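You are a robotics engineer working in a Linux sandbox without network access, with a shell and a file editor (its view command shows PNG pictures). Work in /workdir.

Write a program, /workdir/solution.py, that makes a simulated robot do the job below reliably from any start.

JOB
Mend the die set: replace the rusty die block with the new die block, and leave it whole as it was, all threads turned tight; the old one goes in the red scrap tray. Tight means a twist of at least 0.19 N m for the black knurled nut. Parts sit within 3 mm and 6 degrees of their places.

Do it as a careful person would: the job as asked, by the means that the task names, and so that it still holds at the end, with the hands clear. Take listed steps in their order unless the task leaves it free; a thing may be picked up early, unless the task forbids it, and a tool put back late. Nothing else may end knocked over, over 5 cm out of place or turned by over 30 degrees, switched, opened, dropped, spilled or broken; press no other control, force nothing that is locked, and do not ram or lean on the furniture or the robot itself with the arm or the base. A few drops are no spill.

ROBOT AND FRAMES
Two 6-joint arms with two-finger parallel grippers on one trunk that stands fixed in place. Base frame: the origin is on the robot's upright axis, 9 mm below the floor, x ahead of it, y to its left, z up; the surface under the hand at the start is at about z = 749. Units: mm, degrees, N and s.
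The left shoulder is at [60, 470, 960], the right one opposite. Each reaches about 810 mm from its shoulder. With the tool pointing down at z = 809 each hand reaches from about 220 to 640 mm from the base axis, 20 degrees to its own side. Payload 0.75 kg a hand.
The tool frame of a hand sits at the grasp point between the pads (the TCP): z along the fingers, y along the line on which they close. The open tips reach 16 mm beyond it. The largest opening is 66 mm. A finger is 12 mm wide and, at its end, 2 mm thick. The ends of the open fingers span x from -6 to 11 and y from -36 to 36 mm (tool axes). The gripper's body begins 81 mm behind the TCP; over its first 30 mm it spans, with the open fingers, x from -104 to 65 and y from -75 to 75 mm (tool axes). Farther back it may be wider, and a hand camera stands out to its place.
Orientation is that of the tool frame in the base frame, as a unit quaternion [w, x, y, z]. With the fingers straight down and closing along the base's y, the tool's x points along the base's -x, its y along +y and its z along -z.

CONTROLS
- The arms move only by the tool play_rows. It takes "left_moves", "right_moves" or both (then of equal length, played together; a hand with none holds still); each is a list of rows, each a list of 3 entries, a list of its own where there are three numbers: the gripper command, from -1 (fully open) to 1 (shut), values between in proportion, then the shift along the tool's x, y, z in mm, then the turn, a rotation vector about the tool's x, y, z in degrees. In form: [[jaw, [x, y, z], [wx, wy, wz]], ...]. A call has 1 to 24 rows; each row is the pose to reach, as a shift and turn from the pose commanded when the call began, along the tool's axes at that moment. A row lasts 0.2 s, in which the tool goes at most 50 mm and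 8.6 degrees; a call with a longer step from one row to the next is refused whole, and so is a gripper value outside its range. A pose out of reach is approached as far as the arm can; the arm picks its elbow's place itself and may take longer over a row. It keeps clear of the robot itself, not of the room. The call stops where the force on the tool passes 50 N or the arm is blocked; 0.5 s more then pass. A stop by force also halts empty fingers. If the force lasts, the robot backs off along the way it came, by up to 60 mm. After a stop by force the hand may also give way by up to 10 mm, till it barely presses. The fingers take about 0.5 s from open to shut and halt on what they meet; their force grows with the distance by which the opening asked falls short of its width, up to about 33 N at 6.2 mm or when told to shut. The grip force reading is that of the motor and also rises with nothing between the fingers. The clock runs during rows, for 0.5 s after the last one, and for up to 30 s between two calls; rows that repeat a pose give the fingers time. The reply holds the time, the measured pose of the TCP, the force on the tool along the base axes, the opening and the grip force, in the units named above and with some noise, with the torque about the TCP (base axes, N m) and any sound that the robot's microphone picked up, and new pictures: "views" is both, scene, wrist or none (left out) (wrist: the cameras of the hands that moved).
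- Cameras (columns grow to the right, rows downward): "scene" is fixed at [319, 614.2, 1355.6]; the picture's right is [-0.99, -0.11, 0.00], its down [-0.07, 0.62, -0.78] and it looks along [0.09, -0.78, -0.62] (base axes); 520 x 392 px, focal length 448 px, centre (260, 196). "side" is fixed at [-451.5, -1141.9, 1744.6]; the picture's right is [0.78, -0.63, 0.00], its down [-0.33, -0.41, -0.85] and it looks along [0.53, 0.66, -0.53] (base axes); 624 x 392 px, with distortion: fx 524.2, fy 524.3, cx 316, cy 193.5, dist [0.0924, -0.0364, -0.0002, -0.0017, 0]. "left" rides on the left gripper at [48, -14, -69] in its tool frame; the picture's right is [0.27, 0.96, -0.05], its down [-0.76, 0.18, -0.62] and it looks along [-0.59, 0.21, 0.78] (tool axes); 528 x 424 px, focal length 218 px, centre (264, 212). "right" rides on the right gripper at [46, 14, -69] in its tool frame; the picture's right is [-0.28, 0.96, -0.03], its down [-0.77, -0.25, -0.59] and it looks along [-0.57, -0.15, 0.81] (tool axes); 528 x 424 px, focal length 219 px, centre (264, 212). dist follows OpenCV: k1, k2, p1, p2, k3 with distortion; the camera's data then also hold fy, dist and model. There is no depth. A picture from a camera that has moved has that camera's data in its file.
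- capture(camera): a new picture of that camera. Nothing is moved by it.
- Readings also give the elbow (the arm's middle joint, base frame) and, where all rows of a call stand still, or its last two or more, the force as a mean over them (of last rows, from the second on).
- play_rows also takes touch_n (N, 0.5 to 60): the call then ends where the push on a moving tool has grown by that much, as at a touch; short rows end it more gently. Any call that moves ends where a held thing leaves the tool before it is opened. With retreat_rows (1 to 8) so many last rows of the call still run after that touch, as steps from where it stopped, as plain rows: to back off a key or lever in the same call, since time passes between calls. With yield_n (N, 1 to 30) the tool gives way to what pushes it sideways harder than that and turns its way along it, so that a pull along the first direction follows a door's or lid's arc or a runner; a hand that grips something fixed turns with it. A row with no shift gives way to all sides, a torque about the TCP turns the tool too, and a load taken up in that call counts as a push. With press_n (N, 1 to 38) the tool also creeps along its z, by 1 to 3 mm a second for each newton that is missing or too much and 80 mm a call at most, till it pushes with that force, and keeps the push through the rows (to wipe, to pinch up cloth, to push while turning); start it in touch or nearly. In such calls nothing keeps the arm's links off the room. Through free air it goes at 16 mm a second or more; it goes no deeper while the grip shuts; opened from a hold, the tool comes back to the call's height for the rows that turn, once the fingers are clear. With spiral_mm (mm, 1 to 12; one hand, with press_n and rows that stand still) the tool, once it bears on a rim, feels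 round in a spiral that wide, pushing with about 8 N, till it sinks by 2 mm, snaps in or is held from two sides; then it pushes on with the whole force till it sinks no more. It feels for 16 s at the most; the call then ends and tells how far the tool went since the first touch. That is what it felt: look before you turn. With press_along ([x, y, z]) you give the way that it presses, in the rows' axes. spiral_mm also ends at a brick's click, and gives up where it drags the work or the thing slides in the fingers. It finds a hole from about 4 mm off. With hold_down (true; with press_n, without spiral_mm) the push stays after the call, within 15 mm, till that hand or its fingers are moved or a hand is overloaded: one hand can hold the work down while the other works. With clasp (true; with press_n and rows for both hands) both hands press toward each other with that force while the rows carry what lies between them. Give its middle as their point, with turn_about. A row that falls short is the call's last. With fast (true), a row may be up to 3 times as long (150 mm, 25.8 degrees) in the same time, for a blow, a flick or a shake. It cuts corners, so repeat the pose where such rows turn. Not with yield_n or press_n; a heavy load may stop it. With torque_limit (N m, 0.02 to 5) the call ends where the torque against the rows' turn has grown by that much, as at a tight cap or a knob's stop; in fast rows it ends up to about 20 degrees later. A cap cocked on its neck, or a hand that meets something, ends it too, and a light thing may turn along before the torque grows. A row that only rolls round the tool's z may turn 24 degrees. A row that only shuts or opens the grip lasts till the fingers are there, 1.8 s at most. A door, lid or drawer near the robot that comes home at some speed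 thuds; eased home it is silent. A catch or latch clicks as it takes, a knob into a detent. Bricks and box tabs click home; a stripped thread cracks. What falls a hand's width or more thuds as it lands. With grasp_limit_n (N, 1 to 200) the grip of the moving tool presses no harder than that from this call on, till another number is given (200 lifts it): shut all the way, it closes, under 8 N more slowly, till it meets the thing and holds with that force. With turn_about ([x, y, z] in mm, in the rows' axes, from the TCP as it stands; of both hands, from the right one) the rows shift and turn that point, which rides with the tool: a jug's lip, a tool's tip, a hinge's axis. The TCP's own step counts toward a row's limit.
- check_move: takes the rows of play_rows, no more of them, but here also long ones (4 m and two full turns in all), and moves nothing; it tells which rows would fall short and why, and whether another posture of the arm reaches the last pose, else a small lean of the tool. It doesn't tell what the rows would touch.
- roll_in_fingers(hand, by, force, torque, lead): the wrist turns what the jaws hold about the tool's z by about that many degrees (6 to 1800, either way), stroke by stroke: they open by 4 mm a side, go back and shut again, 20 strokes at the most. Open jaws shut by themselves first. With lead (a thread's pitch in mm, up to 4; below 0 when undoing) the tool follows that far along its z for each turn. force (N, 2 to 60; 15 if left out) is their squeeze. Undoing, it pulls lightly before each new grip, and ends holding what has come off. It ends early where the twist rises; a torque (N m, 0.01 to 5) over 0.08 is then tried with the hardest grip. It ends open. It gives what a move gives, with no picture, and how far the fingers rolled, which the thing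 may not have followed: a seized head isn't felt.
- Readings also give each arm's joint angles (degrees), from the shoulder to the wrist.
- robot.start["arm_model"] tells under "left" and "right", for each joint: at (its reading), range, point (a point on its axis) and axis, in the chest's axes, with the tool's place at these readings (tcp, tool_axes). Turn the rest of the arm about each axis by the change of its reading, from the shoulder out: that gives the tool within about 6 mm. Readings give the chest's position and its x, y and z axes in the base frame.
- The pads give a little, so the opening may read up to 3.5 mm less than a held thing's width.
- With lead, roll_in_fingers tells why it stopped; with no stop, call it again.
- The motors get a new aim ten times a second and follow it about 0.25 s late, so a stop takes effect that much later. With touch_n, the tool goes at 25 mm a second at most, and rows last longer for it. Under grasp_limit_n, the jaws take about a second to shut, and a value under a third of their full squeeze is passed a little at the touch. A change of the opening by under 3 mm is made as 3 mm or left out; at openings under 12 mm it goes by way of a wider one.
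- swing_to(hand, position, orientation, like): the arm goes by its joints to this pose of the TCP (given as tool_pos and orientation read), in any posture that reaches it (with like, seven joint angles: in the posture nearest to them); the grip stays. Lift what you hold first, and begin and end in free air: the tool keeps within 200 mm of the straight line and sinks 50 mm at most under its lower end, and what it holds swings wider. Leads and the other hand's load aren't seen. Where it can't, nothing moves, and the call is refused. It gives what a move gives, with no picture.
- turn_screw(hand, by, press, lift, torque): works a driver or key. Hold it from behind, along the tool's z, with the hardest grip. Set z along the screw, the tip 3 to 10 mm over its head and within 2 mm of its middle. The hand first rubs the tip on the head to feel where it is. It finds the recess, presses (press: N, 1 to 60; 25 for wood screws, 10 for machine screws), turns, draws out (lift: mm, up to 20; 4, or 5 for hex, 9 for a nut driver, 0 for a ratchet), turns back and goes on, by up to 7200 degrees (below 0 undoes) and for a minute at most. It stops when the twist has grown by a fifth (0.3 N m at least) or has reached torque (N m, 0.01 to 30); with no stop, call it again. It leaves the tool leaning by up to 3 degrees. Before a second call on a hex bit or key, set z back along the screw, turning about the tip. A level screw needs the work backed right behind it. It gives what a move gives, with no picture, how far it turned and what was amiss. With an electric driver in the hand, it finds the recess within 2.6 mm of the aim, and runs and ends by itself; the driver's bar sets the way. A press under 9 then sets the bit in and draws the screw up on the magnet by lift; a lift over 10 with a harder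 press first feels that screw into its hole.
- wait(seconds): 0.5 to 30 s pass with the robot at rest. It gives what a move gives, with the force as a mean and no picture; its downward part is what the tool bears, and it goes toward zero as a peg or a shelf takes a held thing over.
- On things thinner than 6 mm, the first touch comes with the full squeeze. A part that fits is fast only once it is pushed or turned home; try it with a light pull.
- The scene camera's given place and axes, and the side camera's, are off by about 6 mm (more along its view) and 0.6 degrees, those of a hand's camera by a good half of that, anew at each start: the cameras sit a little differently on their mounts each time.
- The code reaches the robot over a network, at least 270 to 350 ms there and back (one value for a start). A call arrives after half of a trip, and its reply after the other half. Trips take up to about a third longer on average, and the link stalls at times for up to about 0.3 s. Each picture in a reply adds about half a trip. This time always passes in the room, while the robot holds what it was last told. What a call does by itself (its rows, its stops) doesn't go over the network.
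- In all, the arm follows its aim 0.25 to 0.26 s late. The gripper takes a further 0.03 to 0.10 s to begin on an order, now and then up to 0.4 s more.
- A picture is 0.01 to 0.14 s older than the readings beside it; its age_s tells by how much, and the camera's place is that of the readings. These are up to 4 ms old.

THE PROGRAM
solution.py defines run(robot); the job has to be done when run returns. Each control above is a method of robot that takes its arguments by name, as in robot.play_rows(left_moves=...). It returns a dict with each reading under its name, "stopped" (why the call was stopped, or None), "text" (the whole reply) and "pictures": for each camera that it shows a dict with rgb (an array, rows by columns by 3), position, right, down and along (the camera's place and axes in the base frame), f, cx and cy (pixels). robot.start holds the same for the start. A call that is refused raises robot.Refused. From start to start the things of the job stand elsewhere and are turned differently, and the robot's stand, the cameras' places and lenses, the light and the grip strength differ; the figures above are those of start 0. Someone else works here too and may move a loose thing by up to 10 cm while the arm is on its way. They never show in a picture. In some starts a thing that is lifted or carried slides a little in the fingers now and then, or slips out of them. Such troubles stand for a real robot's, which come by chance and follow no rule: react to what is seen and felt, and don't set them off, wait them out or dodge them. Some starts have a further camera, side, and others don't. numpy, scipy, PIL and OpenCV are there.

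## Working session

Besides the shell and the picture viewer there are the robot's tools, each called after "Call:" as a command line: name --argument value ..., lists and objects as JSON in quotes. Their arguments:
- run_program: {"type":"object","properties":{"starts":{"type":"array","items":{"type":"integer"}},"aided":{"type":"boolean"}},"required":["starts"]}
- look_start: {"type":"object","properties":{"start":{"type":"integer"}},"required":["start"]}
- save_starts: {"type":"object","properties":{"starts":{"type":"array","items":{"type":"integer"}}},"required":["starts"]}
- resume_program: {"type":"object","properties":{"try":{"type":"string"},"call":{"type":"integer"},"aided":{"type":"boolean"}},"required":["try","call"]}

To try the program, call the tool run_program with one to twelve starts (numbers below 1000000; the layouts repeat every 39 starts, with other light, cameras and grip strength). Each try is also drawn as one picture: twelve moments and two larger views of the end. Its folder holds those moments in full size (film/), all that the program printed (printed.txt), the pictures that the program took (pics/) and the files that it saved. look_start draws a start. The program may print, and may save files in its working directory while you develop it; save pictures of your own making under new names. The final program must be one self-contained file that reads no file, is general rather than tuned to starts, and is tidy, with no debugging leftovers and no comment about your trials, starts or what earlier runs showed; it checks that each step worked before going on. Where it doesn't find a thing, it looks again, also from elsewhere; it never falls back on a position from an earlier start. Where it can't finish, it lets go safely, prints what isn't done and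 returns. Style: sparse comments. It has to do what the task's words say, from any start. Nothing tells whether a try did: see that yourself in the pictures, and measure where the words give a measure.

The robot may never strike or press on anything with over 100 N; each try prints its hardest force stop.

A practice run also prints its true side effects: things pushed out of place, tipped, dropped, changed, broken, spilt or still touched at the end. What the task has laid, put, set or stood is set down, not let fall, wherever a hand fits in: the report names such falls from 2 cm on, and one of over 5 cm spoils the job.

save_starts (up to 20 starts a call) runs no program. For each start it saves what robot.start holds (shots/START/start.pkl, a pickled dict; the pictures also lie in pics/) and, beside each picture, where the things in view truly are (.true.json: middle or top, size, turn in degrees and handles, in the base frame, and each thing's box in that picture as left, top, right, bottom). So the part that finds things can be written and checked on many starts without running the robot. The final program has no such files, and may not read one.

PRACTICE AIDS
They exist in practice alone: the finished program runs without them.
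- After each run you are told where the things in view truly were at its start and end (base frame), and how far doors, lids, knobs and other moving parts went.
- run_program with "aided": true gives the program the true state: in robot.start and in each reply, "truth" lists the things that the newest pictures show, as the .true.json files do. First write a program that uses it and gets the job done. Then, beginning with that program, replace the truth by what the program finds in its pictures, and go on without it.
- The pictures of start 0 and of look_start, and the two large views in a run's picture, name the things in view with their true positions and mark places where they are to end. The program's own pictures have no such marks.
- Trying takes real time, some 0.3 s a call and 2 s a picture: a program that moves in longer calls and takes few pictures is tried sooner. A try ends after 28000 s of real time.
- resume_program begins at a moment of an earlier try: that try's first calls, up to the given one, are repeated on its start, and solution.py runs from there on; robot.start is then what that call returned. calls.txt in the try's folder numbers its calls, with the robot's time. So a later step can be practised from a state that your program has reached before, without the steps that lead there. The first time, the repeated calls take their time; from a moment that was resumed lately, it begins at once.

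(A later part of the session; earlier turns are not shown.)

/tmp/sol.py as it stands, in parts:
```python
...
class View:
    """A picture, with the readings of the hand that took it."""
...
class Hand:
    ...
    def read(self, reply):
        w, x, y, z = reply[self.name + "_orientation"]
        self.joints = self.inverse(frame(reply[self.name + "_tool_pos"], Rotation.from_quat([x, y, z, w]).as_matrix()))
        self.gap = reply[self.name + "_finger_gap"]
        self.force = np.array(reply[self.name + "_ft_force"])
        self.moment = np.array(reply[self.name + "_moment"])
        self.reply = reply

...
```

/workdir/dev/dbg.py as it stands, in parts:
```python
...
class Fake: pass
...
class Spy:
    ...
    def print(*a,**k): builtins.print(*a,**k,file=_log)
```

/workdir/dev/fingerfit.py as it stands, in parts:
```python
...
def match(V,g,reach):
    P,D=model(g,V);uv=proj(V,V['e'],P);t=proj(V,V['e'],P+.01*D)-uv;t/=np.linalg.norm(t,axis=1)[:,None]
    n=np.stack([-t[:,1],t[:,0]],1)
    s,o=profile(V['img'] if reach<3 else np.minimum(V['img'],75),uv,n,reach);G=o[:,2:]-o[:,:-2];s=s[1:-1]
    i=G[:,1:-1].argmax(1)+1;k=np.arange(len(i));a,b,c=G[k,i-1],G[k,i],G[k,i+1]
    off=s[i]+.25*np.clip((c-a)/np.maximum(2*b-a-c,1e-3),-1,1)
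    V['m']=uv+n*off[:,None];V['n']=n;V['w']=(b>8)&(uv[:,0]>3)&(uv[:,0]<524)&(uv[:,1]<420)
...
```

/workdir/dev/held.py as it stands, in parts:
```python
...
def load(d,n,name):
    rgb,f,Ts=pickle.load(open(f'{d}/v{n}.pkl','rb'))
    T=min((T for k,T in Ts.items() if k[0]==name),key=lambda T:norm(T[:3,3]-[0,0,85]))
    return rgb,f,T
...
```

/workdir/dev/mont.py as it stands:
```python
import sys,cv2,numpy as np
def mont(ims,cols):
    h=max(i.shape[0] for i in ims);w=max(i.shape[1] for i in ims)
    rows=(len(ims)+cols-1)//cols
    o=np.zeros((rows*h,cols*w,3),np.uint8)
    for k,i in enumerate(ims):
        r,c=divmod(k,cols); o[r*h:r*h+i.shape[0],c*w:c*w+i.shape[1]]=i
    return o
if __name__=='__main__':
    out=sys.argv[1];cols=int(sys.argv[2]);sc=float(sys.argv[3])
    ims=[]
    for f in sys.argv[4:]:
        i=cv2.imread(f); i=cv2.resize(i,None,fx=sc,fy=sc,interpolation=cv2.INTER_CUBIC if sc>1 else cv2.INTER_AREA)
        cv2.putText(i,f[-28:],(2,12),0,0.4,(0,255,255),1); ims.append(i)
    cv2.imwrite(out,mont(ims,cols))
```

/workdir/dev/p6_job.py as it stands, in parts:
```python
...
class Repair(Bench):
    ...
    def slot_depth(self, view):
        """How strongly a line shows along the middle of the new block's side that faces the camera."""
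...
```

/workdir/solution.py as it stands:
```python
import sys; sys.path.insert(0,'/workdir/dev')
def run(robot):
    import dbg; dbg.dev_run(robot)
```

```bash
cd /workdir && sed -n 285,326p dev/p6_job.py; cat dev/p5_plan.py; cat dev/summ.py dev/build.py dev/bundle.py
```

```text
            if hand.pose()[2, 3] > start[2, 3] + 8:
                if hand.pose()[2, 3] < top - 4:
                    self.go(shifted(start, (top - start[2, 3]) * up), 40)
                return
            DEBUG("WEAK", hand.overreach(start))
            hand.move(shifted(start, -20 * rot_z(self.outward(start[:3, 3]))[:, 0]), 30, learn=False)
        raise Failure(f"the {part.name} could not be lifted")

    def placing(self, pose):
        """The tool's pose at which the held part has this pose."""
        return pose @ inv(self.world.pose(self.hand.load)) @ self.hand.pose()

    def let_go(self, opening, rise=45):
        hand = self.hand
        if hand.load is not None and hand.load.parent is hand:
            self.world.hand_over(hand.load, None, ON_TABLE)
        hand.bear(None)
        hand.relax()
        hand.grip(opening)
        hand.move(shifted(hand.pose(), rise * UP), 80)

    def resting(self, place, floor):
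        """The tool's pose at which the held part lies at the place, whichever way round is handier."""
        hand = self.hand
        spot = np.r_[place[:2], self.world.table + floor - 1]
        yaws = [place[2], place[2] + 180] if hand.holds_bar else [self.outward(spot)]
        return max((self.placing(frame(spot, rot_z(yaw))) for yaw in yaws),
                   key=lambda T: min(hand.margin(T), 6) - abs(hand.solve(T)[5] - hand.joints[5]) / 200)

    def set_down(self, place, opening=44, floor=0.0):
        hand, world, part = self.hand, self.world, self.hand.load
        goal = self.resting(place, floor)
        self.travel(shifted(goal, 25 * UP), 130)
        hand.move(goal, 40)
        if hand.pose()[2, 3] > goal[2, 3] + 3:
            hand.move(goal, 30)
        DEBUG("set", part.name, difference(hand.pose(), goal), hand.gap)
        rest = level(world.pose(part))
        rest[2, 3] = floor
        world.put(part, None, rest, ON_TABLE)
        self.let_go(opening)

# ---------------------------------------------------------------- room on the table

REACH = 565.0

# The room that each thing needs, with the fingers round it: discs as x, y and radius.
SOLE_ROOM = [(x, y, 0) for x in np.linspace(-142, 142, 15) for y in (-36, -12, 12, 36)]
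BAR_ROOM = [(x, 0, 14) for x in np.linspace(-111, 111, 13)] + [(0, 0, 30)]
NUT_ROOM = [(0, 0, 28)]


def as_place(pose):
    return np.r_[pose[:2, 3], heading(pose[:, 0])]


def spots(places, offsets):
    """Where local offsets lie for each of many places (x, y, yaw), as complex numbers."""
    return places[:, :1] + 1j * places[:, 1:2] + np.exp(1j * np.radians(places[:, 2:])) * np.asarray(offsets)


def stretch(hand, places, offsets):
    return abs(spots(places, offsets) - complex(*hand.shoulder[:2]))


class Table:
    """A map of the bare table, and the choice of places on it."""

    CORNER, SHAPE, CELL = np.array([60.0, -780.0]), (230, 400), 3.0

    def __init__(self, world, views, sole, left, right):
        self.world, self.left, self.right = world, left, right
        self.random = np.random.default_rng(0)
        self.home = as_place(world.pose(sole))
        ring = self.cover(self.home, SOLE_ROOM, 70) & ~self.cover(self.home, SOLE_ROOM, 20)
        layers = []
        for view in views:
            image, valid = world.from_above(view, self.CORNER, self.SHAPE, self.CELL, 0)
            image = np.log(cv2.GaussianBlur(image, (0, 0), 0.8) + 15)
            smooth = norm(np.hypot(*np.gradient(image, axis=(0, 1))), axis=2) < 0.06
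            layers.append((image[..., ::2] - image[..., 1:2], valid & smooth))
        tint = np.median(np.vstack([tints[valid & ring] for tints, valid in layers]), 0)
        bare = np.zeros(self.SHAPE, np.uint8)
        corners = self.cells(spots(self.home[None], world.scale * np.array([142 + 36j, 142 - 36j, -142 - 36j, -142 + 36j])))
        cv2.fillConvexPoly(bare, np.int32(np.vstack(corners[::-1]).T), 1)
        for tints, valid in layers:
            alike = np.uint8(valid & (norm(tints - tint, axis=2) < 0.16))
            count, labels = cv2.connectedComponents(cv2.morphologyEx(alike, cv2.MORPH_OPEN, np.ones((3, 3))), None, 4)
            for patch in (labels == label for label in range(1, count)):
                if (ring & patch).sum() > 20 and norm(np.median(tints[patch], 0) - tint) < 0.07:
                    bare |= patch
        closed = cv2.morphologyEx(bare, cv2.MORPH_CLOSE, cv2.getStructuringElement(cv2.MORPH_ELLIPSE, (9, 9)))
        self.bare = (bare | closed & self.cover(self.home, SOLE_ROOM, 22)) > 0
        self.empty = self.distances()

    def cells(self, points):
        return tuple(np.clip((values - corner) / self.CELL, 0, size - 1).round().astype(int)
                     for values, corner, size in zip((points.real, points.imag), self.CORNER, self.SHAPE))

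    def discs(self, places, room):
        room = self.world.scale * np.array(room)
        return self.cells(spots(places, room[:, 0] + 1j * room[:, 1])), room[:, 2]

    def cover(self, place, room, margin=0.0):
        (rows, columns), radii = self.discs(place[None], room)
        mask = np.zeros(self.SHAPE, np.uint8)
        for row, column, radius in zip(rows[0], columns[0], radii):
            cv2.circle(mask, (int(column), int(row)), round((radius + margin) / self.CELL), 1, -1)
        return mask > 0

    def distances(self, taken=()):
        """How far each cell is from all but bare table, with the listed places and their room taken."""
        bare = np.uint8(self.bare)
        for place, room in taken:
            bare[self.cover(place, room)] = 0
        return self.CELL * (cv2.distanceTransform(bare, cv2.DIST_L2, 5) - cv2.distanceTransform(1 - bare, cv2.DIST_L2, 5))

    def clearance(self, places, room, distances):
        cells, radii = self.discs(places, room)
        return (distances[cells] - radii).min(1)

    def take_off(self, places, distances):
        """Where the left hand best slides a block from each place before it lifts it, and the cost of that."""
        along = np.exp(1j * np.radians(places[:, 2]))
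        inward = complex(*self.left.shoulder[:2]) - spots(places, [0])[:, 0]
        along, inward = along * np.sign((inward / along).real), inward / abs(inward)
        best, least = places.copy(), np.full(len(places), np.inf)
        wanted = np.minimum(self.clearance(places, BAR_ROOM, distances), 8)
        for way in (along, inward, (along + inward) / 2, 1j + 0 * along):
            lack = 0
            for distance in range(0, 180, 20):
                moved = places + distance * np.c_[way.real, way.imag, 0 * wanted]
                lack = np.maximum(lack, wanted - self.clearance(moved, BAR_ROOM, distances))
                reach = leverage(stretch(self.left, moved, [-85, 85]).min(1), stretch(self.left, moved, [0])[:, 0])
                cost = 0.07 * np.maximum(reach - LIFTING_REACH + 15, 0) ** 2 + 8 * lack + 0.05 * distance
                best[cost < least] = moved[cost < least]
                least = np.minimum(least, cost)
        return best, least

    def parking(self, room, taken, both_hands):
        """The best place beside the things listed as taken, the die set first, and its merit."""
        places = self.random.uniform([200, -720, -180], [600, 120, 180], (8000, 3))
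        distances = self.distances(taken)
        for spread in (12, 4, 0):
            lack = np.maximum(18 - self.clearance(places, room, distances), 0)
            merit = -lack * (6 + both_hands * np.minimum(lack, 20))
            merit -= 0.2 * norm(places[:, :2] - taken[0][0][:2], axis=1)
            reach = stretch(self.right, places, [0])[:, 0]
            merit -= 10 * np.maximum(reach - REACH - 10, 0) + 10 * np.maximum(280 - reach, 0)
            # The gripper's body must also clear what stands at the back of the table.
            merit += 4 * np.minimum(self.clearance(places + [50, 0, 0], NUT_ROOM, self.empty), 0) * (places[:, 0] > 440)
            if both_hands:
                merit -= 10 * np.maximum(stretch(self.left, places, [-85, 85]).min(1) - REACH, 0)
                merit -= 10 * np.maximum(stretch(self.right, places, PINS).max(1) - REACH - 45, 0)
                places, merit = places[np.argsort(-merit)[:300]], -np.sort(-merit)[:300]
                merit -= self.take_off(places, distances)[1]
            best = places[np.argsort(-merit)[:60]]
            places = np.vstack([best, self.random.normal(np.repeat(best, 30, 0), spread)])
        return best[0], merit.max()

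    def arrange(self, sole_place):
        """Places for the old block, the retainer and the two nuts, and their joint merit."""
        taken, total = [(sole_place, SOLE_ROOM)], 0
        for room in (BAR_ROOM, BAR_ROOM, NUT_ROOM, NUT_ROOM):
            place, merit = self.parking(room, taken, len(taken) == 1)
            taken.append((place, room))
            total += merit
        return [place for place, _ in taken[1:]], total

    def work_place(self, askew):
        """Where to slide the die set so that the right hand reaches all of it and its parts find room."""
        moves = self.random.normal(0, [70, 70, 35], (9000, 3))
        moves[0] = 0
        places = self.home + moves
        merit = -0.3 * norm(moves * [1, 1, 2], axis=1) - 40 * moves.any(1)
        merit -= 10 * np.maximum(stretch(self.right, places, STUDS).max(1) - REACH + 8, 0)
        merit -= 10 * np.maximum(stretch(self.right, places, PINS).max(1) - REACH - 40, 0)
        merit -= 0.15 * np.maximum(stretch(self.right, places, [0])[:, 0] - LIFTING_REACH + 10, 0) ** 2
        wrists = [-170, 0, 170]
        merit -= 10 * np.maximum(np.min([np.maximum(stretch(hand, places, wrists), stretch(hand, places[:1], wrists))
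                                         for hand in (self.left, self.right)], (0, 2)) - REACH, 0)
        at_home = min(self.clearance(places[:1], SOLE_ROOM, self.empty)[0], 15)
        for t in (0.25, 0.5, 0.75, 1.0):
            lack = self.clearance(self.home + t * moves, SOLE_ROOM, self.empty) - at_home * (1 - t) - 15 * t
            merit += 6 * np.minimum(lack, 0) * moves.any(1)
        if askew:
            outward = np.angle(spots(places, [0])[:, 0] - complex(*self.right.shoulder[:2]), deg=True)
            merit -= 20 * np.maximum(25 - abs(wrap(places[:, 2] - outward, 180)), 0)
        order = np.argsort(-merit)
        shortlist = np.r_[order[:20], order[20:600:20]]
        merit[shortlist] += [self.arrange(place)[1] for place in places[shortlist]]
        return places[shortlist[merit[shortlist].argmax()]]


import sys,re,glob
for d in sorted(glob.glob(f'/workdir/runs/{sys.argv[1]}_*'),key=lambda d:int(d.split('start')[1])):
    t=open(d+'/log.txt').read();L=t.split('\n')
    calls=[int(x) for x in re.findall(r'== \w+ done: call (\d+)',t)]
    print(d.split('_')[1],[b-a for a,b in zip([0]+calls,calls)],'lines',t.count('  line '),'on',t.count('  on '),'snug',re.findall(r'snug (\d+)',t))
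    step='survey';n=0;ev=[]
    for l in L:
        m=re.match(r'   f(\d+)',l)
        if m: n=m[1]
        if l.startswith('=='): step=l.split()[1]
        if re.match(r'\s*(STOP|SHORT|WEAK|LOW|RETAKE|LOST|DROPPED|TEXT|MOVED|SLID|BLOCKED)',l): ev.append(f'{n}:'+' '.join(l.split()[:(12 if 'TEXT' in l else 2 if 'LOST' in l or 'WEAK' in l else 1)]))
        if l.startswith('FOUND'):
            v=[float(x) for x in l.split('[')[1].strip('] ').split()]
            if abs(v[2])<5000 and (abs(v[0])>8 or abs(v[1])>8): ev.append(f'{n}:'+l.split('[')[0]+str([round(x) for x in v]))
        if l.startswith('SITS'):
            g,s,c=l.split('[')[0].split()[-3:]
            if int(g)<0.75*int(s) or c!='True': ev.append(f'{n}:'+l.split('[')[0])
        if l.startswith('TRAY') and 'False' in l: ev.append(l)
    if ev: print('     ','; '.join(ev)[:int(sys.argv[2]) if len(sys.argv)>2 else 700])
"""Concatenate p1..p6 into the final one-file program, without the development hooks."""
import glob,re,sys,ast
src='\n\n\n'.join(open(f).read().strip('\n') for f in sorted(glob.glob('/workdir/dev/p[0-9]*.py')))+'\n'
out='\n'.join(l for l in src.split('\n') if not re.match(r'\s*(DEBUG|SHOW|CHECK)\(',l) and not l.endswith('# DEV'))
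tree=ast.parse(out)
assert not re.search(r'DEBUG|SHOW|CHECK|TRUTH|S\.calls',out)
names=re.findall(r'\w+',out)
defs=[n.name for n in ast.walk(tree) if isinstance(n,(ast.FunctionDef,ast.ClassDef))]+[t.id for n in tree.body if isinstance(n,ast.Assign) for t in ast.walk(n.targets[0]) if isinstance(t,ast.Name)]
print('lines',out.count('\n'),'unused',[d for d in defs if names.count(d)==1 and not d.startswith('__')],'long',[i+1 for i,l in enumerate(out.split('\n')) if len(l)>120])
open(sys.argv[1] if len(sys.argv)>1 else '/workdir/solution.py','w').write(out)
import sys; sys.path.insert(0,'/workdir/dev')
from freefit import *
def chain(q,E):
    T=nudge(frame([60,-470,960]),E[0])@frame(R=Rz(q[0]))
    T=T@nudge(np.eye(4),E[1])@frame(R=Ry(q[1]))@frame([59.55,0,300])
    T=T@nudge(np.eye(4),E[2])@frame(R=Ry(q[2]))@frame([0,0,300])
    T=T@nudge(np.eye(4),E[3])@frame(R=Rz(q[3]))
    T=T@nudge(np.eye(4),E[4])@frame(R=Ry(q[4]))@frame([0,0,199.8])
    return T@nudge(np.eye(4),E[5])@frame(R=Rz(q[5]))
for run in sys.argv[1:]:
    out,m0,mount,W,k=pickle.load(open(f'runs/{run}/fit.pkl','rb'))
    out=[o for o in out if o['sd'].max()<.8 and o['q']>.74]
    # geometry
    def geom(M,g):
        P=M[:,:3].copy();j=M[:,7]
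        P[j==1,0]*=1+g[0]/86;P[j==1,1]=(P[j==1,1]+24)*(1+g[1]/13)-24+g[2];P[j==1,2]+=g[3]
        P[j==0,0]*=1+g[4]/284;P[j==0,1]*=1+g[5]/72;P[j==2,1]*=1+g[6]/22;P[j==2,2]+=g[7]
        return P
    g=np.zeros(8)
    for it in range(6):
        H=0;b=0
        for o in out:
            M=o['M'];res=lambda e,g:((pr(inv(nudge(o['H'],e)@mount)@W,o['f'],k*geom(M,g))-M[:,3:5])*M[:,5:7]).sum(1)
            r=res(o['e'],g);w=1/(1+(r/.5)**2)/.3**2/3
            Je=np.array([(res(o['e']+1e-3*v,g)-r)/1e-3 for v in np.eye(6)]).T;Jg=np.array([(res(o['e'],g+1e-3*v)-r)/1e-3 for v in np.eye(8)]).T
            A=Je.T*w@Je;X=Jg.T*w@Je;be=Je.T*w@r
            H=H+Jg.T*w@Jg-X@inv(A)@X.T;b=b+Jg.T*w@r-X@inv(A)@be;o['A']=A;o['X']=X;o['be']=be;o['r']=np.median(abs(r))
        d=-inv(H)@b;g+=d
        for o in out:o['e']=o['e']-inv(o['A'])@(o['be']+o['X'].T@d)
    print(run,len(out),'geom',g,np.mean([o['r'] for o in out]))
    for o in out:
        o['T']=nudge(o['H'],o['e']);Hr=o['c']@inv(m0);o['jq']=ik(Hr[:3,3],Hr[:3,:3],'right',o['j']);o['L']=np.linalg.cholesky(inv(inv(o['A'])+np.diag([.3,.3,.3,.1,.1,.1])**2)).T
    def errs(x,mode):
        R=[]
        for o in out:
            q=o['jq'];E=np.zeros((6,6));dq=x[12:18].copy()
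            if mode>=1:
                rr=np.hypot(*(o['H'][:2,3]-[60,-470]));dq[1]+=x[18]*(rr-500)/500;dq[4]+=x[19]*np.sin(np.radians(q[1]+q[2]+q[4]))
            if mode>=2: E=x[20:56].reshape(6,6)
            T=nudge(W,x[:6])@inv(W)@chain(q+dq,E)@nudge(np.eye(4),x[6:12])
            R.append(np.r_[o['T'][:3,3]-T[:3,3],rvec(o['T']@inv(T))])
        return np.array(R)
    sig=np.r_[[.4,.4,.4,.02,.02,.4],[2,2,2,.5,.5,.5],[3]*6,2,2,[3,3,3,2,2,2]*6]
    for mode,n in[(0,18),(1,20),(2,56)]:
        s=least_squares(lambda x:np.r_[np.concatenate([o['L']@e for o,e in zip(out,errs(x,mode))]),x/sig[:n]],np.zeros(n),loss='soft_l1',max_nfev=12)
        print(mode,round(s.cost),'rms',errs(s.x,mode).std(0),'W',s.x[:6],'tool',s.x[6:12],'dq',s.x[12:20])
    print(s.x[20:].reshape(6,6))
```

```bash
cd /workdir && grep -H "^slot" runs/02*/log.txt
```

```text
runs/022_start1/log.txt:slot [0.33 0.58] [ 393.95 -409.55    4.47]
runs/022_start8/log.txt:slot [0.61 1.09] [ 453.35 -296.91   10.91]
runs/023_start11/log.txt:slot [0. 0.] [ 495.57 -462.03    4.88]
runs/023_start14/log.txt:slot [0.54 0.94] [ 481.71 -290.8   -37.13]
runs/023_start23/log.txt:slot [0.59 0.9 ] [ 506.64 -174.66 -110.1 ]
runs/023_start3/log.txt:slot [0. 0.] [ 424.2  -289.54  164.26]
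runs/023_start32/log.txt:slot [0. 0.] [ 328.32 -466.89  163.68]
runs/023_start5/log.txt:slot [0.85 1.48] [ 372.55 -474.6  -150.83]
runs/024_start105/log.txt:slot [0. 0.] [ 579.63 -330.84  178.  ]
runs/024_start11/log.txt:slot [0. 0.] [ 495.45 -462.09    4.9 ]
runs/024_start14/log.txt:slot [0.55 0.98] [ 483.3  -290.07  -37.32]
runs/024_start147/log.txt:slot [0.02 0.  ] [ 565.3  -311.58   64.23]
runs/024_start160/log.txt:slot [0.   0.01] [ 377.16 -392.6    76.53]
runs/024_start204/log.txt:slot [0.   0.01] [ 443.53 -385.84   60.91]
runs/024_start23/log.txt:slot [0.62 0.88] [ 507.21 -174.12 -110.  ]
runs/024_start3/log.txt:slot [0. 0.] [ 422.68 -290.22  164.2 ]
runs/024_start32/log.txt:slot [0. 0.] [ 327.49 -466.24  163.72]
runs/024_start77/log.txt:slot [0. 0.] [ 532.94 -395.41  167.84]
runs/025_start23/log.txt:slot [0.62 0.89] [ 507.38 -173.97 -110.  ]
runs/026_start23/log.txt:slot [0.58 0.88] [ 507.23 -174.39 -109.98]
runs/027_start147/log.txt:slot [0.01 0.01] [ 566.22 -311.85   64.26]
runs/027_start45/log.txt:slot [0. 0.] [ 457.73 -294.88  178.5 ]
runs/027_start49/log.txt:slot [0. 0.] [ 441.41 -183.36  161.15]
runs/027_start54/log.txt:slot [0. 0.] [ 427.45 -233.57 -175.19]
runs/027_start55/log.txt:slot [0.01 0.02] [ 391.36 -306.   -131.38]
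runs/027_start56/log.txt:slot [1.03 1.57] [ 430.5  -245.05   12.4 ]
runs/027_start57/log.txt:slot [0.   0.01] [ 387.53 -335.87  148.27]
runs/027_start58/log.txt:slot [0. 0.] [ 331.88 -402.08  175.13]
runs/027_start60/log.txt:slot [0.21 0.4 ] [ 506.08 -292.67 -156.79]
runs/027_start61/log.txt:slot [0.   0.01] [ 478.28 -403.3   114.65]
runs/027_start63/log.txt:slot [0.33 0.56] [ 523.92 -347.33    7.09]
runs/027_start64/log.txt:slot [0. 0.] [ 374.32 -429.61  141.65]
```

```bash
cd /workdir && grep -B8 -A3 "^slot" runs/027_start55/log.txt | cut -c1-200; grep -H "^slot" runs/0[01]*/log.txt; ls runs/027_start55 | grep -v "^[fv][0-9]"
```

```text
   f208 die:154/155(x25/25) rusty:92/118(x24/27) punch:40/40 punch:40/40 
take rusty die block [ 0.1   0.3   0.26  0.05  0.22 -0.11] 20.7
   f214 rusty:126/128(x56/56) punch:39/40 punch:40/40 [-0.07 -0.04 -0.66 -0.04  0.05 -0.08]
   f214 die:81/81(x1/1) 
set rusty die block [-0.   -0.19  1.48  0.04  0.04 -0.35] 20.7
== take_apart done: call 221 t 404 k 0.946
   f225 new:237/238(x120/120) 
   f229 new:229/238(x120/120) 
slot [0.01 0.02] [ 391.36 -306.   -131.38]
   f233 new:180/180(x91/91) 
take new die block [-0.12 -0.44 -0.45 -0.1  -0.05 -0.11] 20.7
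   f240 new:165/167(x92/92) [-0.34 -0.03 -0.44  0.05  0.12 -0.24]
runs/012_start7/log.txt:slot [0. 0.] [ 504.47 -381.93  133.9 ]
runs/017_start0/log.txt:slot [0. 0.] [ 434.31 -345.18  147.55]
runs/017_start1/log.txt:slot [0.33 0.59] [ 392.19 -410.57    4.39]
runs/017_start2/log.txt:slot [0.46 0.8 ] [ 498.03 -408.49  -32.18]
runs/017_start3/log.txt:slot [0. 0.] [ 425.28 -289.05  164.94]
runs/017_start5/log.txt:slot [0.82 1.41] [ 372.61 -475.02 -150.74]
runs/017_start8/log.txt:slot [0.61 1.12] [ 454.59 -296.57   10.84]
calls.txt
ck_fit_new_block.pkl
ck_fit_retainer.pkl
ck_move_pins.pkl
ck_nuts.pkl
ck_put_set_back.pkl
ck_scrap_old_block.pkl
ck_screw_nuts_on.pkl
ck_survey.pkl
ck_take_apart.pkl
film
film.png
log.txt
pics
printed.txt
solution.py
trace.txt
```

```bash
cd /workdir && grep -B3 "^slot" runs/027_start60/log.txt runs/027_start56/log.txt runs/024_start147/log.txt| cut -c1-100; cat > dev/exp.py <<'E'
import pickle,cv2,numpy as np,re,sys
ims=[]
for run in ['027_start55','027_start60','027_start56']:
    L=open(f'/workdir/runs/{run}/log.txt').read().split('\n')
    i=[k for k,l in enumerate(L) if l.startswith('slot')][0]
    row=[]
    for l in L[i-2:i]:
        n=re.match(r'   f(\d+)',l)[1]
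        rgb,f,T=pickle.load(open(f'/workdir/runs/{run}/v{n}.pkl','rb'))
        row.append(rgb[60:330,:,::-1])
    ims.append(np.hstack(row))
cv2.imwrite('/tmp/m.png',cv2.resize(np.vstack(ims),None,fx=1.4,fy=1.4,interpolation=cv2.INTER_CUBIC))
E
python dev/exp.py
```

```text
runs/027_start60/log.txt-== take_apart done: call 190 t 346 k 0.927
runs/027_start60/log.txt-   f195 new:238/238(x120/120) 
runs/027_start60/log.txt-   f199 new:236/238(x119/120) 
runs/027_start60/log.txt:slot [0.21 0.4 ] [ 506.08 -292.67 -156.79]
--
runs/027_start56/log.txt-== take_apart done: call 212 t 387 k 0.942
runs/027_start56/log.txt-   f216 new:238/238(x120/120) 
runs/027_start56/log.txt-   f220 new:238/238(x120/120) 
runs/027_start56/log.txt:slot [1.03 1.57] [ 430.5  -245.05   12.4 ]
--
runs/024_start147/log.txt-== take_apart done: call 225 t 432 k 0.945
runs/024_start147/log.txt-   f230 new:238/238(x120/120) 
runs/024_start147/log.txt-   f234 new:238/238(x120/120) 
runs/024_start147/log.txt:slot [0.02 0.  ] [ 565.3  -311.58   64.23]
```

View /tmp/m.png

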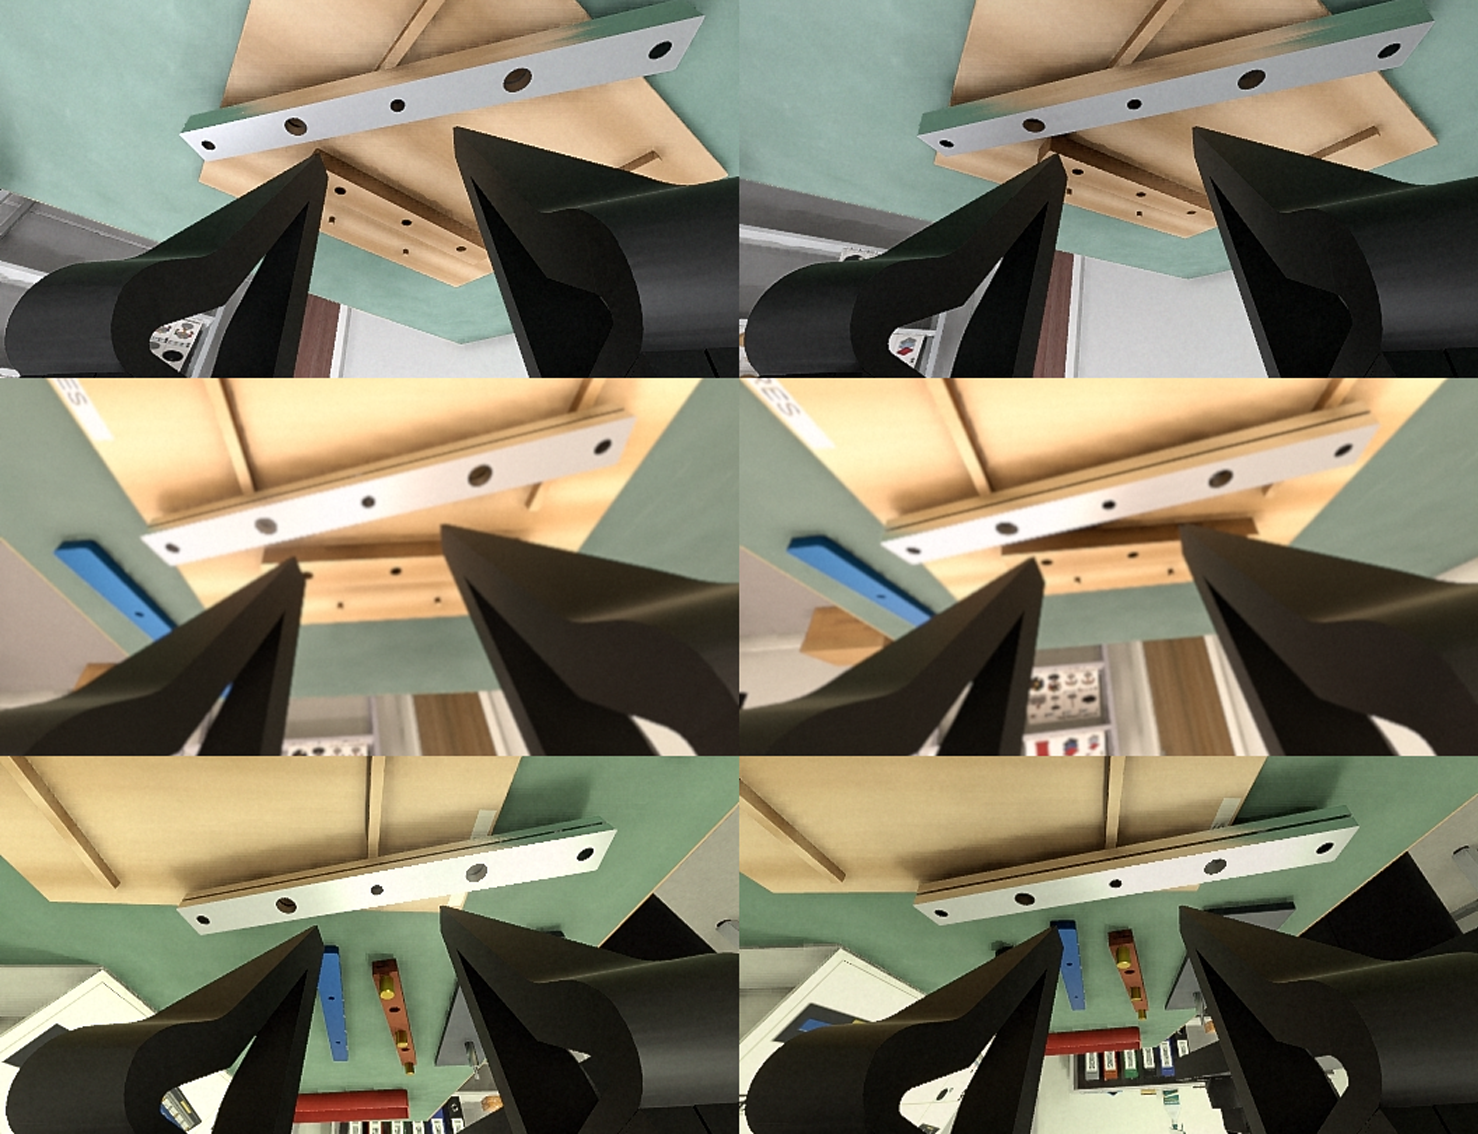

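```bash
cd /workdir && cat > dev/exp.py <<'E'
import sys;sys.path.insert(0,'/workdir/dev')
from dbg import *
import re,glob
for run in sorted(glob.glob('/workdir/runs/02[4-7]*')):
    L=open(f'{run}/log.txt').read().split('\n')
    I=[k for k,l in enumerate(L) if l.startswith('slot')]
    if not I: continue
    out=[]
    for l in L[I[0]-2:I[0]]:
        n=re.match(r'   f(\d+)',l)[1]
        rgb,f,Ts=pickle.load(open(f'{run}/v{n}.pkl','rb'))
        T=[v for k,v in Ts.items() if k[0].startswith('new')][0]
        v=View.__new__(View);v.rgb=rgb;v.f=f;v.centre=np.array([263.5,211.5]);v.covered=np.zeros(rgb.shape[:2],np.uint8)
        j=Fake();j.world=Fake();j.world.to_camera=lambda a,b:T;j.new=None
        out.append(round(float(Repair.slot_depth(j,v)),4))
    print(run[-12:],out)
E
python dev/exp.py; echo; tail -30 runs/027_start58/log.txt | cut -c1-220; echo; tail -42 runs/027_start64/log.txt | cut -c1-220
```

```text
024_start105 [0.0, 0.0]
/024_start11 [0.0, 0.0]
/024_start14 [0.5464, 0.9778]
024_start147 [0.0157, 0.005]
024_start160 [0.0, 0.0094]
024_start204 [0.0033, 0.0061]
/024_start23 [0.622, 0.8839]
s/024_start3 [0.0, 0.0]
/024_start32 [0.0, 0.0]
/024_start77 [0.0, 0.0]
/025_start23 [0.6199, 0.8944]
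/026_start23 [0.5761, 0.8834]
027_start147 [0.0142, 0.0061]
/027_start45 [0.0, 0.0]
/027_start49 [0.0, 0.0]
/027_start54 [0.0, 0.0]
/027_start55 [0.0153, 0.0223]
/027_start56 [1.0268, 1.5668]
/027_start57 [0.0, 0.0082]
/027_start58 [0.0, 0.0]
/027_start60 [0.209, 0.4016]
/027_start61 [0.0037, 0.011]
/027_start63 [0.3288, 0.5645]
/027_start64 [0.0, 0.0]

FOUND scrap tray [   434.77    214.68 -10000.29     -0.       -0.01      5.22] []
   f661 rusty:181/181(x92/92) 
   f663 rusty:174/174(x89/89) 
take rusty die block [ 0.45 -0.39  0.03  0.01  0.15 -0.13] 21.1
nearer [-52.06 108.12  -0.02  -0.11   0.2    0.  ]
slid [-0.06 -0.2   0.11  0.64  0.15 -1.04] [-1.01  0.75 -0.52  0.34  0.84  1.03] [ 3.1 -4.7 -0.9] 21.1
overreach 0
   f674 rusty:117/145(x88/90) [-0.77  0.02 -0.15 -0.12  0.12 -0.05]
   f674 scrap:69/70(x2/2) 
set rusty die block [ 0.71 -0.95  1.88 -0.04 -0.13 -0.05] 21.1
   f680 rusty:166/166(x83/83) 
== scrap_old_block done: call 680 t 1125 k 0.963
slide [ -7.57   5.76  -0.01   0.04  -0.05 171.37] {0: np.float64(9.509024248941193), -92: np.float64(185.08077323394014), 92: np.float64(182.35959358686935)}
   f686 die:123/170(x10/22) retainer:64/83(x10/10) nut:42/67 nut:34/55 
take retainer [-0.24  0.21  0.62  0.01 -0.13 -0.24] 20.4
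slid [ 0.14 -0.04  0.09 -0.33 -0.34 -2.98] [-0.46 -0.54 -0.01  0.06  0.3  -1.78] [8.7 7.1 4.8] 24.0
   f695 die:39/178(x0/22) retainer:8/87(x0/10) nut:12/67 nut:15/55 
   f695 die:123/179(x10/22) retainer:72/87(x10/10) nut:46/67 nut:14/55 
slide [ 0.13  0.5  -0.02 -0.01 -0.02 16.45] {0: np.float64(0.5195784913888063), -92: np.float64(26.555618795402733), 92: np.float64(26.092497799053806)}
   f698 die:69/89(x9/15) retainer:50/51(x9/10) nut:34/55 
take retainer [ 0.48  0.26  1.46 -0.13 -0.09  0.06] 20.4
slid [ 0.23 -0.02  0.08 -0.28  0.33 -2.81] [ 1.68 -0.01  0.12  0.38 -0.13 -0.72] [2.4 2.3 0.7] 22.1
   f709 die:75/98(x10/16) retainer:53/53(x10/10) nut:37/55 
slide [ 7.53 -7.67 -0.03  0.    0.14  8.7 ] {0: np.float64(10.744841542950182), -92: np.float64(3.6284131641000816), 92: np.float64(24.647923615337803)}
   f712 die:118/168(x10/22) retainer:84/84(x10/10) nut:50/67 nut:35/55 
take retainer [-0.37 -0.33 -0.42  0.08  0.15  0.36] 20.4
slid [-0.07  0.01 -0.04 -0.55  0.11 -2.14] [ 0.61  0.1  -0.08  0.24  0.3   0.07] [-7.1 -5.4 -6. ] 20.7
   f722 die:127/178(x10/22) retainer:87/87(x10/10) nut:49/67 nut:38/55 
slide [-0.61  0.03 -0.01  0.02  0.05  2.17] {0: np.float64(0.6095847057591284), -92: np.float64(4.007284707460495), 92: np.float64(2.9765757227794256)}
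== put_set_back done: call 723 t 1202 k 0.963

   f605 die:82/82(x0/0) new:34/34(x0/0) retainer:53/62(x0/0) nut:7/14 nut:53/67 
   f625 die:70/80(x0/0) new:33/33(x0/0) retainer:55/62(x1/1) nut:4/10 nut:53/67 
   f645 die:75/81(x0/0) new:33/33(x0/0) retainer:49/61(x0/0) nut:6/13 nut:54/67 
   f668 die:59/81(x0/0) new:32/33(x0/0) retainer:49/61(x0/0) nut:5/12 nut:52/67 
  snug 1920.0
  tight 0.18 22.4 [] []
  tight 0.19 22.4 [] []
  tight 0.26 22.4 [] []
  tight 0.44 22.4 [] []
  tight 0.47 22.4 [] []
   f684 die:200/200(x21/21) retainer:101/112(x17/20) nut:59/67 
SITS nut None 50 67 True [-0.03  0.02  0.01 -0.01  0.01 -0.  ]
== screw_nuts_on done: call 684 t 1126 k 0.923
cand die set [ 425. -132.] -128 ['83/132 x31/31', '68/73 x11/16'] 82
cand die set [192. 195.] -90 ['54/59 x4/9', '0/0 x0/0'] 2
cand die set [192. 150.] -88 ['51/53 x6/8', '0/0 x0/0'] 6
cand die set [205. 332.] -90 ['49/52 x5/8', '0/0 x0/0'] 4
cand die set [137. 457.] -84 ['70/74 x0/4', '0/0 x0/0'] 14
FOUND die set [-267.38  615.36   -0.27    0.05   -0.07   47.04] []
SHORT 702 [-27.54  56.91 -30.8   -1.5    1.12  28.21]
SHORT 703 [-27.6   56.39 -30.32  -1.45   1.44  27.75]
SHORT 704 [-27.6   56.39 -30.32  -1.45   1.44  27.75]
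Traceback (most recent call last):
  File "/workdir/dev/dbg.py", line 52, in dev_run
    getattr(job,st)();CHECK(job,st)
    ~~~~~~~~~~~~~~~^^
  File "/workdir/dev/p6_job.py", line 734, in scrap_old_block
    self.use(self.left)
    ~~~~~~~~^^^^^^^^^^^
  File "/workdir/dev/p6_job.py", line 200, in use
    self.face(world.point(self.sole, NUT_SEAT * UP), rot_z(across + turn) @ DOWN, distance)
    ~~~~~~~~~^^^^^^^^^^^^^^^^^^^^^^^^^^^^^^^^^^^^^^^^^^^^^^^^^^^^^^^^^^^^^^^^^^^^^^^^^^^^^^
  File "/workdir/dev/p6_job.py", line 86, in face
    self.travel(max(poses, key=lambda T: min(self.hand.margin(T), 4)), 220)
    ~~~~~~~~~~~^^^^^^^^^^^^^^^^^^^^^^^^^^^^^^^^^^^^^^^^^^^^^^^^^^^^^^^^^^^^
  File "/workdir/dev/p6_job.py", line 79, in travel
    self.go(goal, speed)
    ~~~~~~~^^^^^^^^^^^^^
  File "/workdir/dev/p6_job.py", line 63, in go
    raise Failure(f"the {hand.name} arm is held up")
dbg.Failure: the left arm is held up
```

```bash
cd /workdir && grep -A14 "screw_nuts_on done" runs/027_start58/log.txt | cut -c1-200; ls runs/027_start58/pics | tail -40 | tr '\n' ' '; echo; ls runs/027_start64/pics | tail -24 | tr '\n' ' '; tail -25 runs/027_start64/calls.txt | cut -c1-100
```

```text
== screw_nuts_on done: call 645 t 1053 k 0.964
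cand die set [ 432. -188.] -116 ['86/154 x39/39', '72/79 x14/20'] 79
cand die set [ 411. -183.] 64 ['100/100 x28/28', '77/96 x25/37'] 79
FOUND die set [ -6.82 -11.74  -0.21   0.08  -0.02 178.75] []
   f652 die:96/98(x9/9) new:50/50(x4/4) punch:3/3 retainer:82/85(x10/10) nut:24/29 nut:60/67 
   f654 die:45/46(x8/8) new:58/64(x17/23) punch:11/12 punch:15/16 retainer:58/66(x0/0) nut:63/67 nut:58/67 
cand scrap tray [438. 212.] 6 ['170/170 x32/32'] 70
cand scrap tray [434. 214.] 6 ['148/153 x53/55'] 42
FOUND scrap tray [   434.77    214.68 -10000.29     -0.       -0.01      5.22] []
   f661 rusty:181/181(x92/92) 
   f663 rusty:174/174(x89/89) 
take rusty die block [ 0.45 -0.39  0.03  0.01  0.15 -0.13] 21.1
nearer [-52.06 108.12  -0.02  -0.11   0.2    0.  ]
slid [-0.06 -0.2   0.11  0.64  0.15 -1.04] [-1.01  0.75 -0.52  0.34  0.84  1.03] [ 3.1 -4.7 -0.9] 21.1
overreach 0
639_right.json 639_right.png 661_right.json 661_right.png 682_right.json 682_right.png 704_right.json 704_right.png 707_left.json 707_left.png 709_left.json 709_left.png 711_left.json 711_left.png 713_left.json 713_left.png 715_left.json 715_left.png 717_left.json 717_left.png 720_left.json 720_left.png 722_left.json 722_left.png 734_left.json 734_left.png 740_left.json 740_left.png 746_right.json 746_right.png 755_right.json 755_right.png 759_right.json 759_right.png 770_right.json 770_right.png 773_right.json 773_right.png 783_right.json 783_right.png 
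684_right.json 684_right.png 704_right.json 704_right.png 728_right.json 728_right.png 744_right.json 744_right.png 747_left.json 747_left.png 749_left.json 749_left.png 752_left.json 752_left.png 754_left.json 754_left.png 756_left.json 756_left.png 758_left.json 758_left.png 760_left.json 760_left.png 762_left.json 762_left.png 684 1126.5 s capture
685 1129.6 s play_rows
686 1133.0 s play_rows
687 1133.4 s capture
688 1138.2 s play_rows
689 1138.6 s capture
690 1144.1 s play_rows
691 1144.5 s capture
692 1148.6 s play_rows
693 1149.0 s capture
694 1153.0 s play_rows
695 1153.5 s capture
696 1158.3 s play_rows
697 1158.8 s capture
698 1162.7 s play_rows
699 1163.1 s capture
700 1167.1 s play_rows
701 1167.5 s capture
702 1171.3 s play_rows
703 1172.4 s play_rows
704 1173.5 s play_rows
705 1174.6 s play_rows
706 1176.3 s play_rows
707 1178.0 s play_rows
708 1180.5 s play_rows
```

```bash
cd /workdir && python dev/mont.py /tmp/m.png 2 1.4 runs/027_start58/pics/70[79]_left.png runs/027_start64/pics/74[79]_left.png
```

```text
(no output)
```

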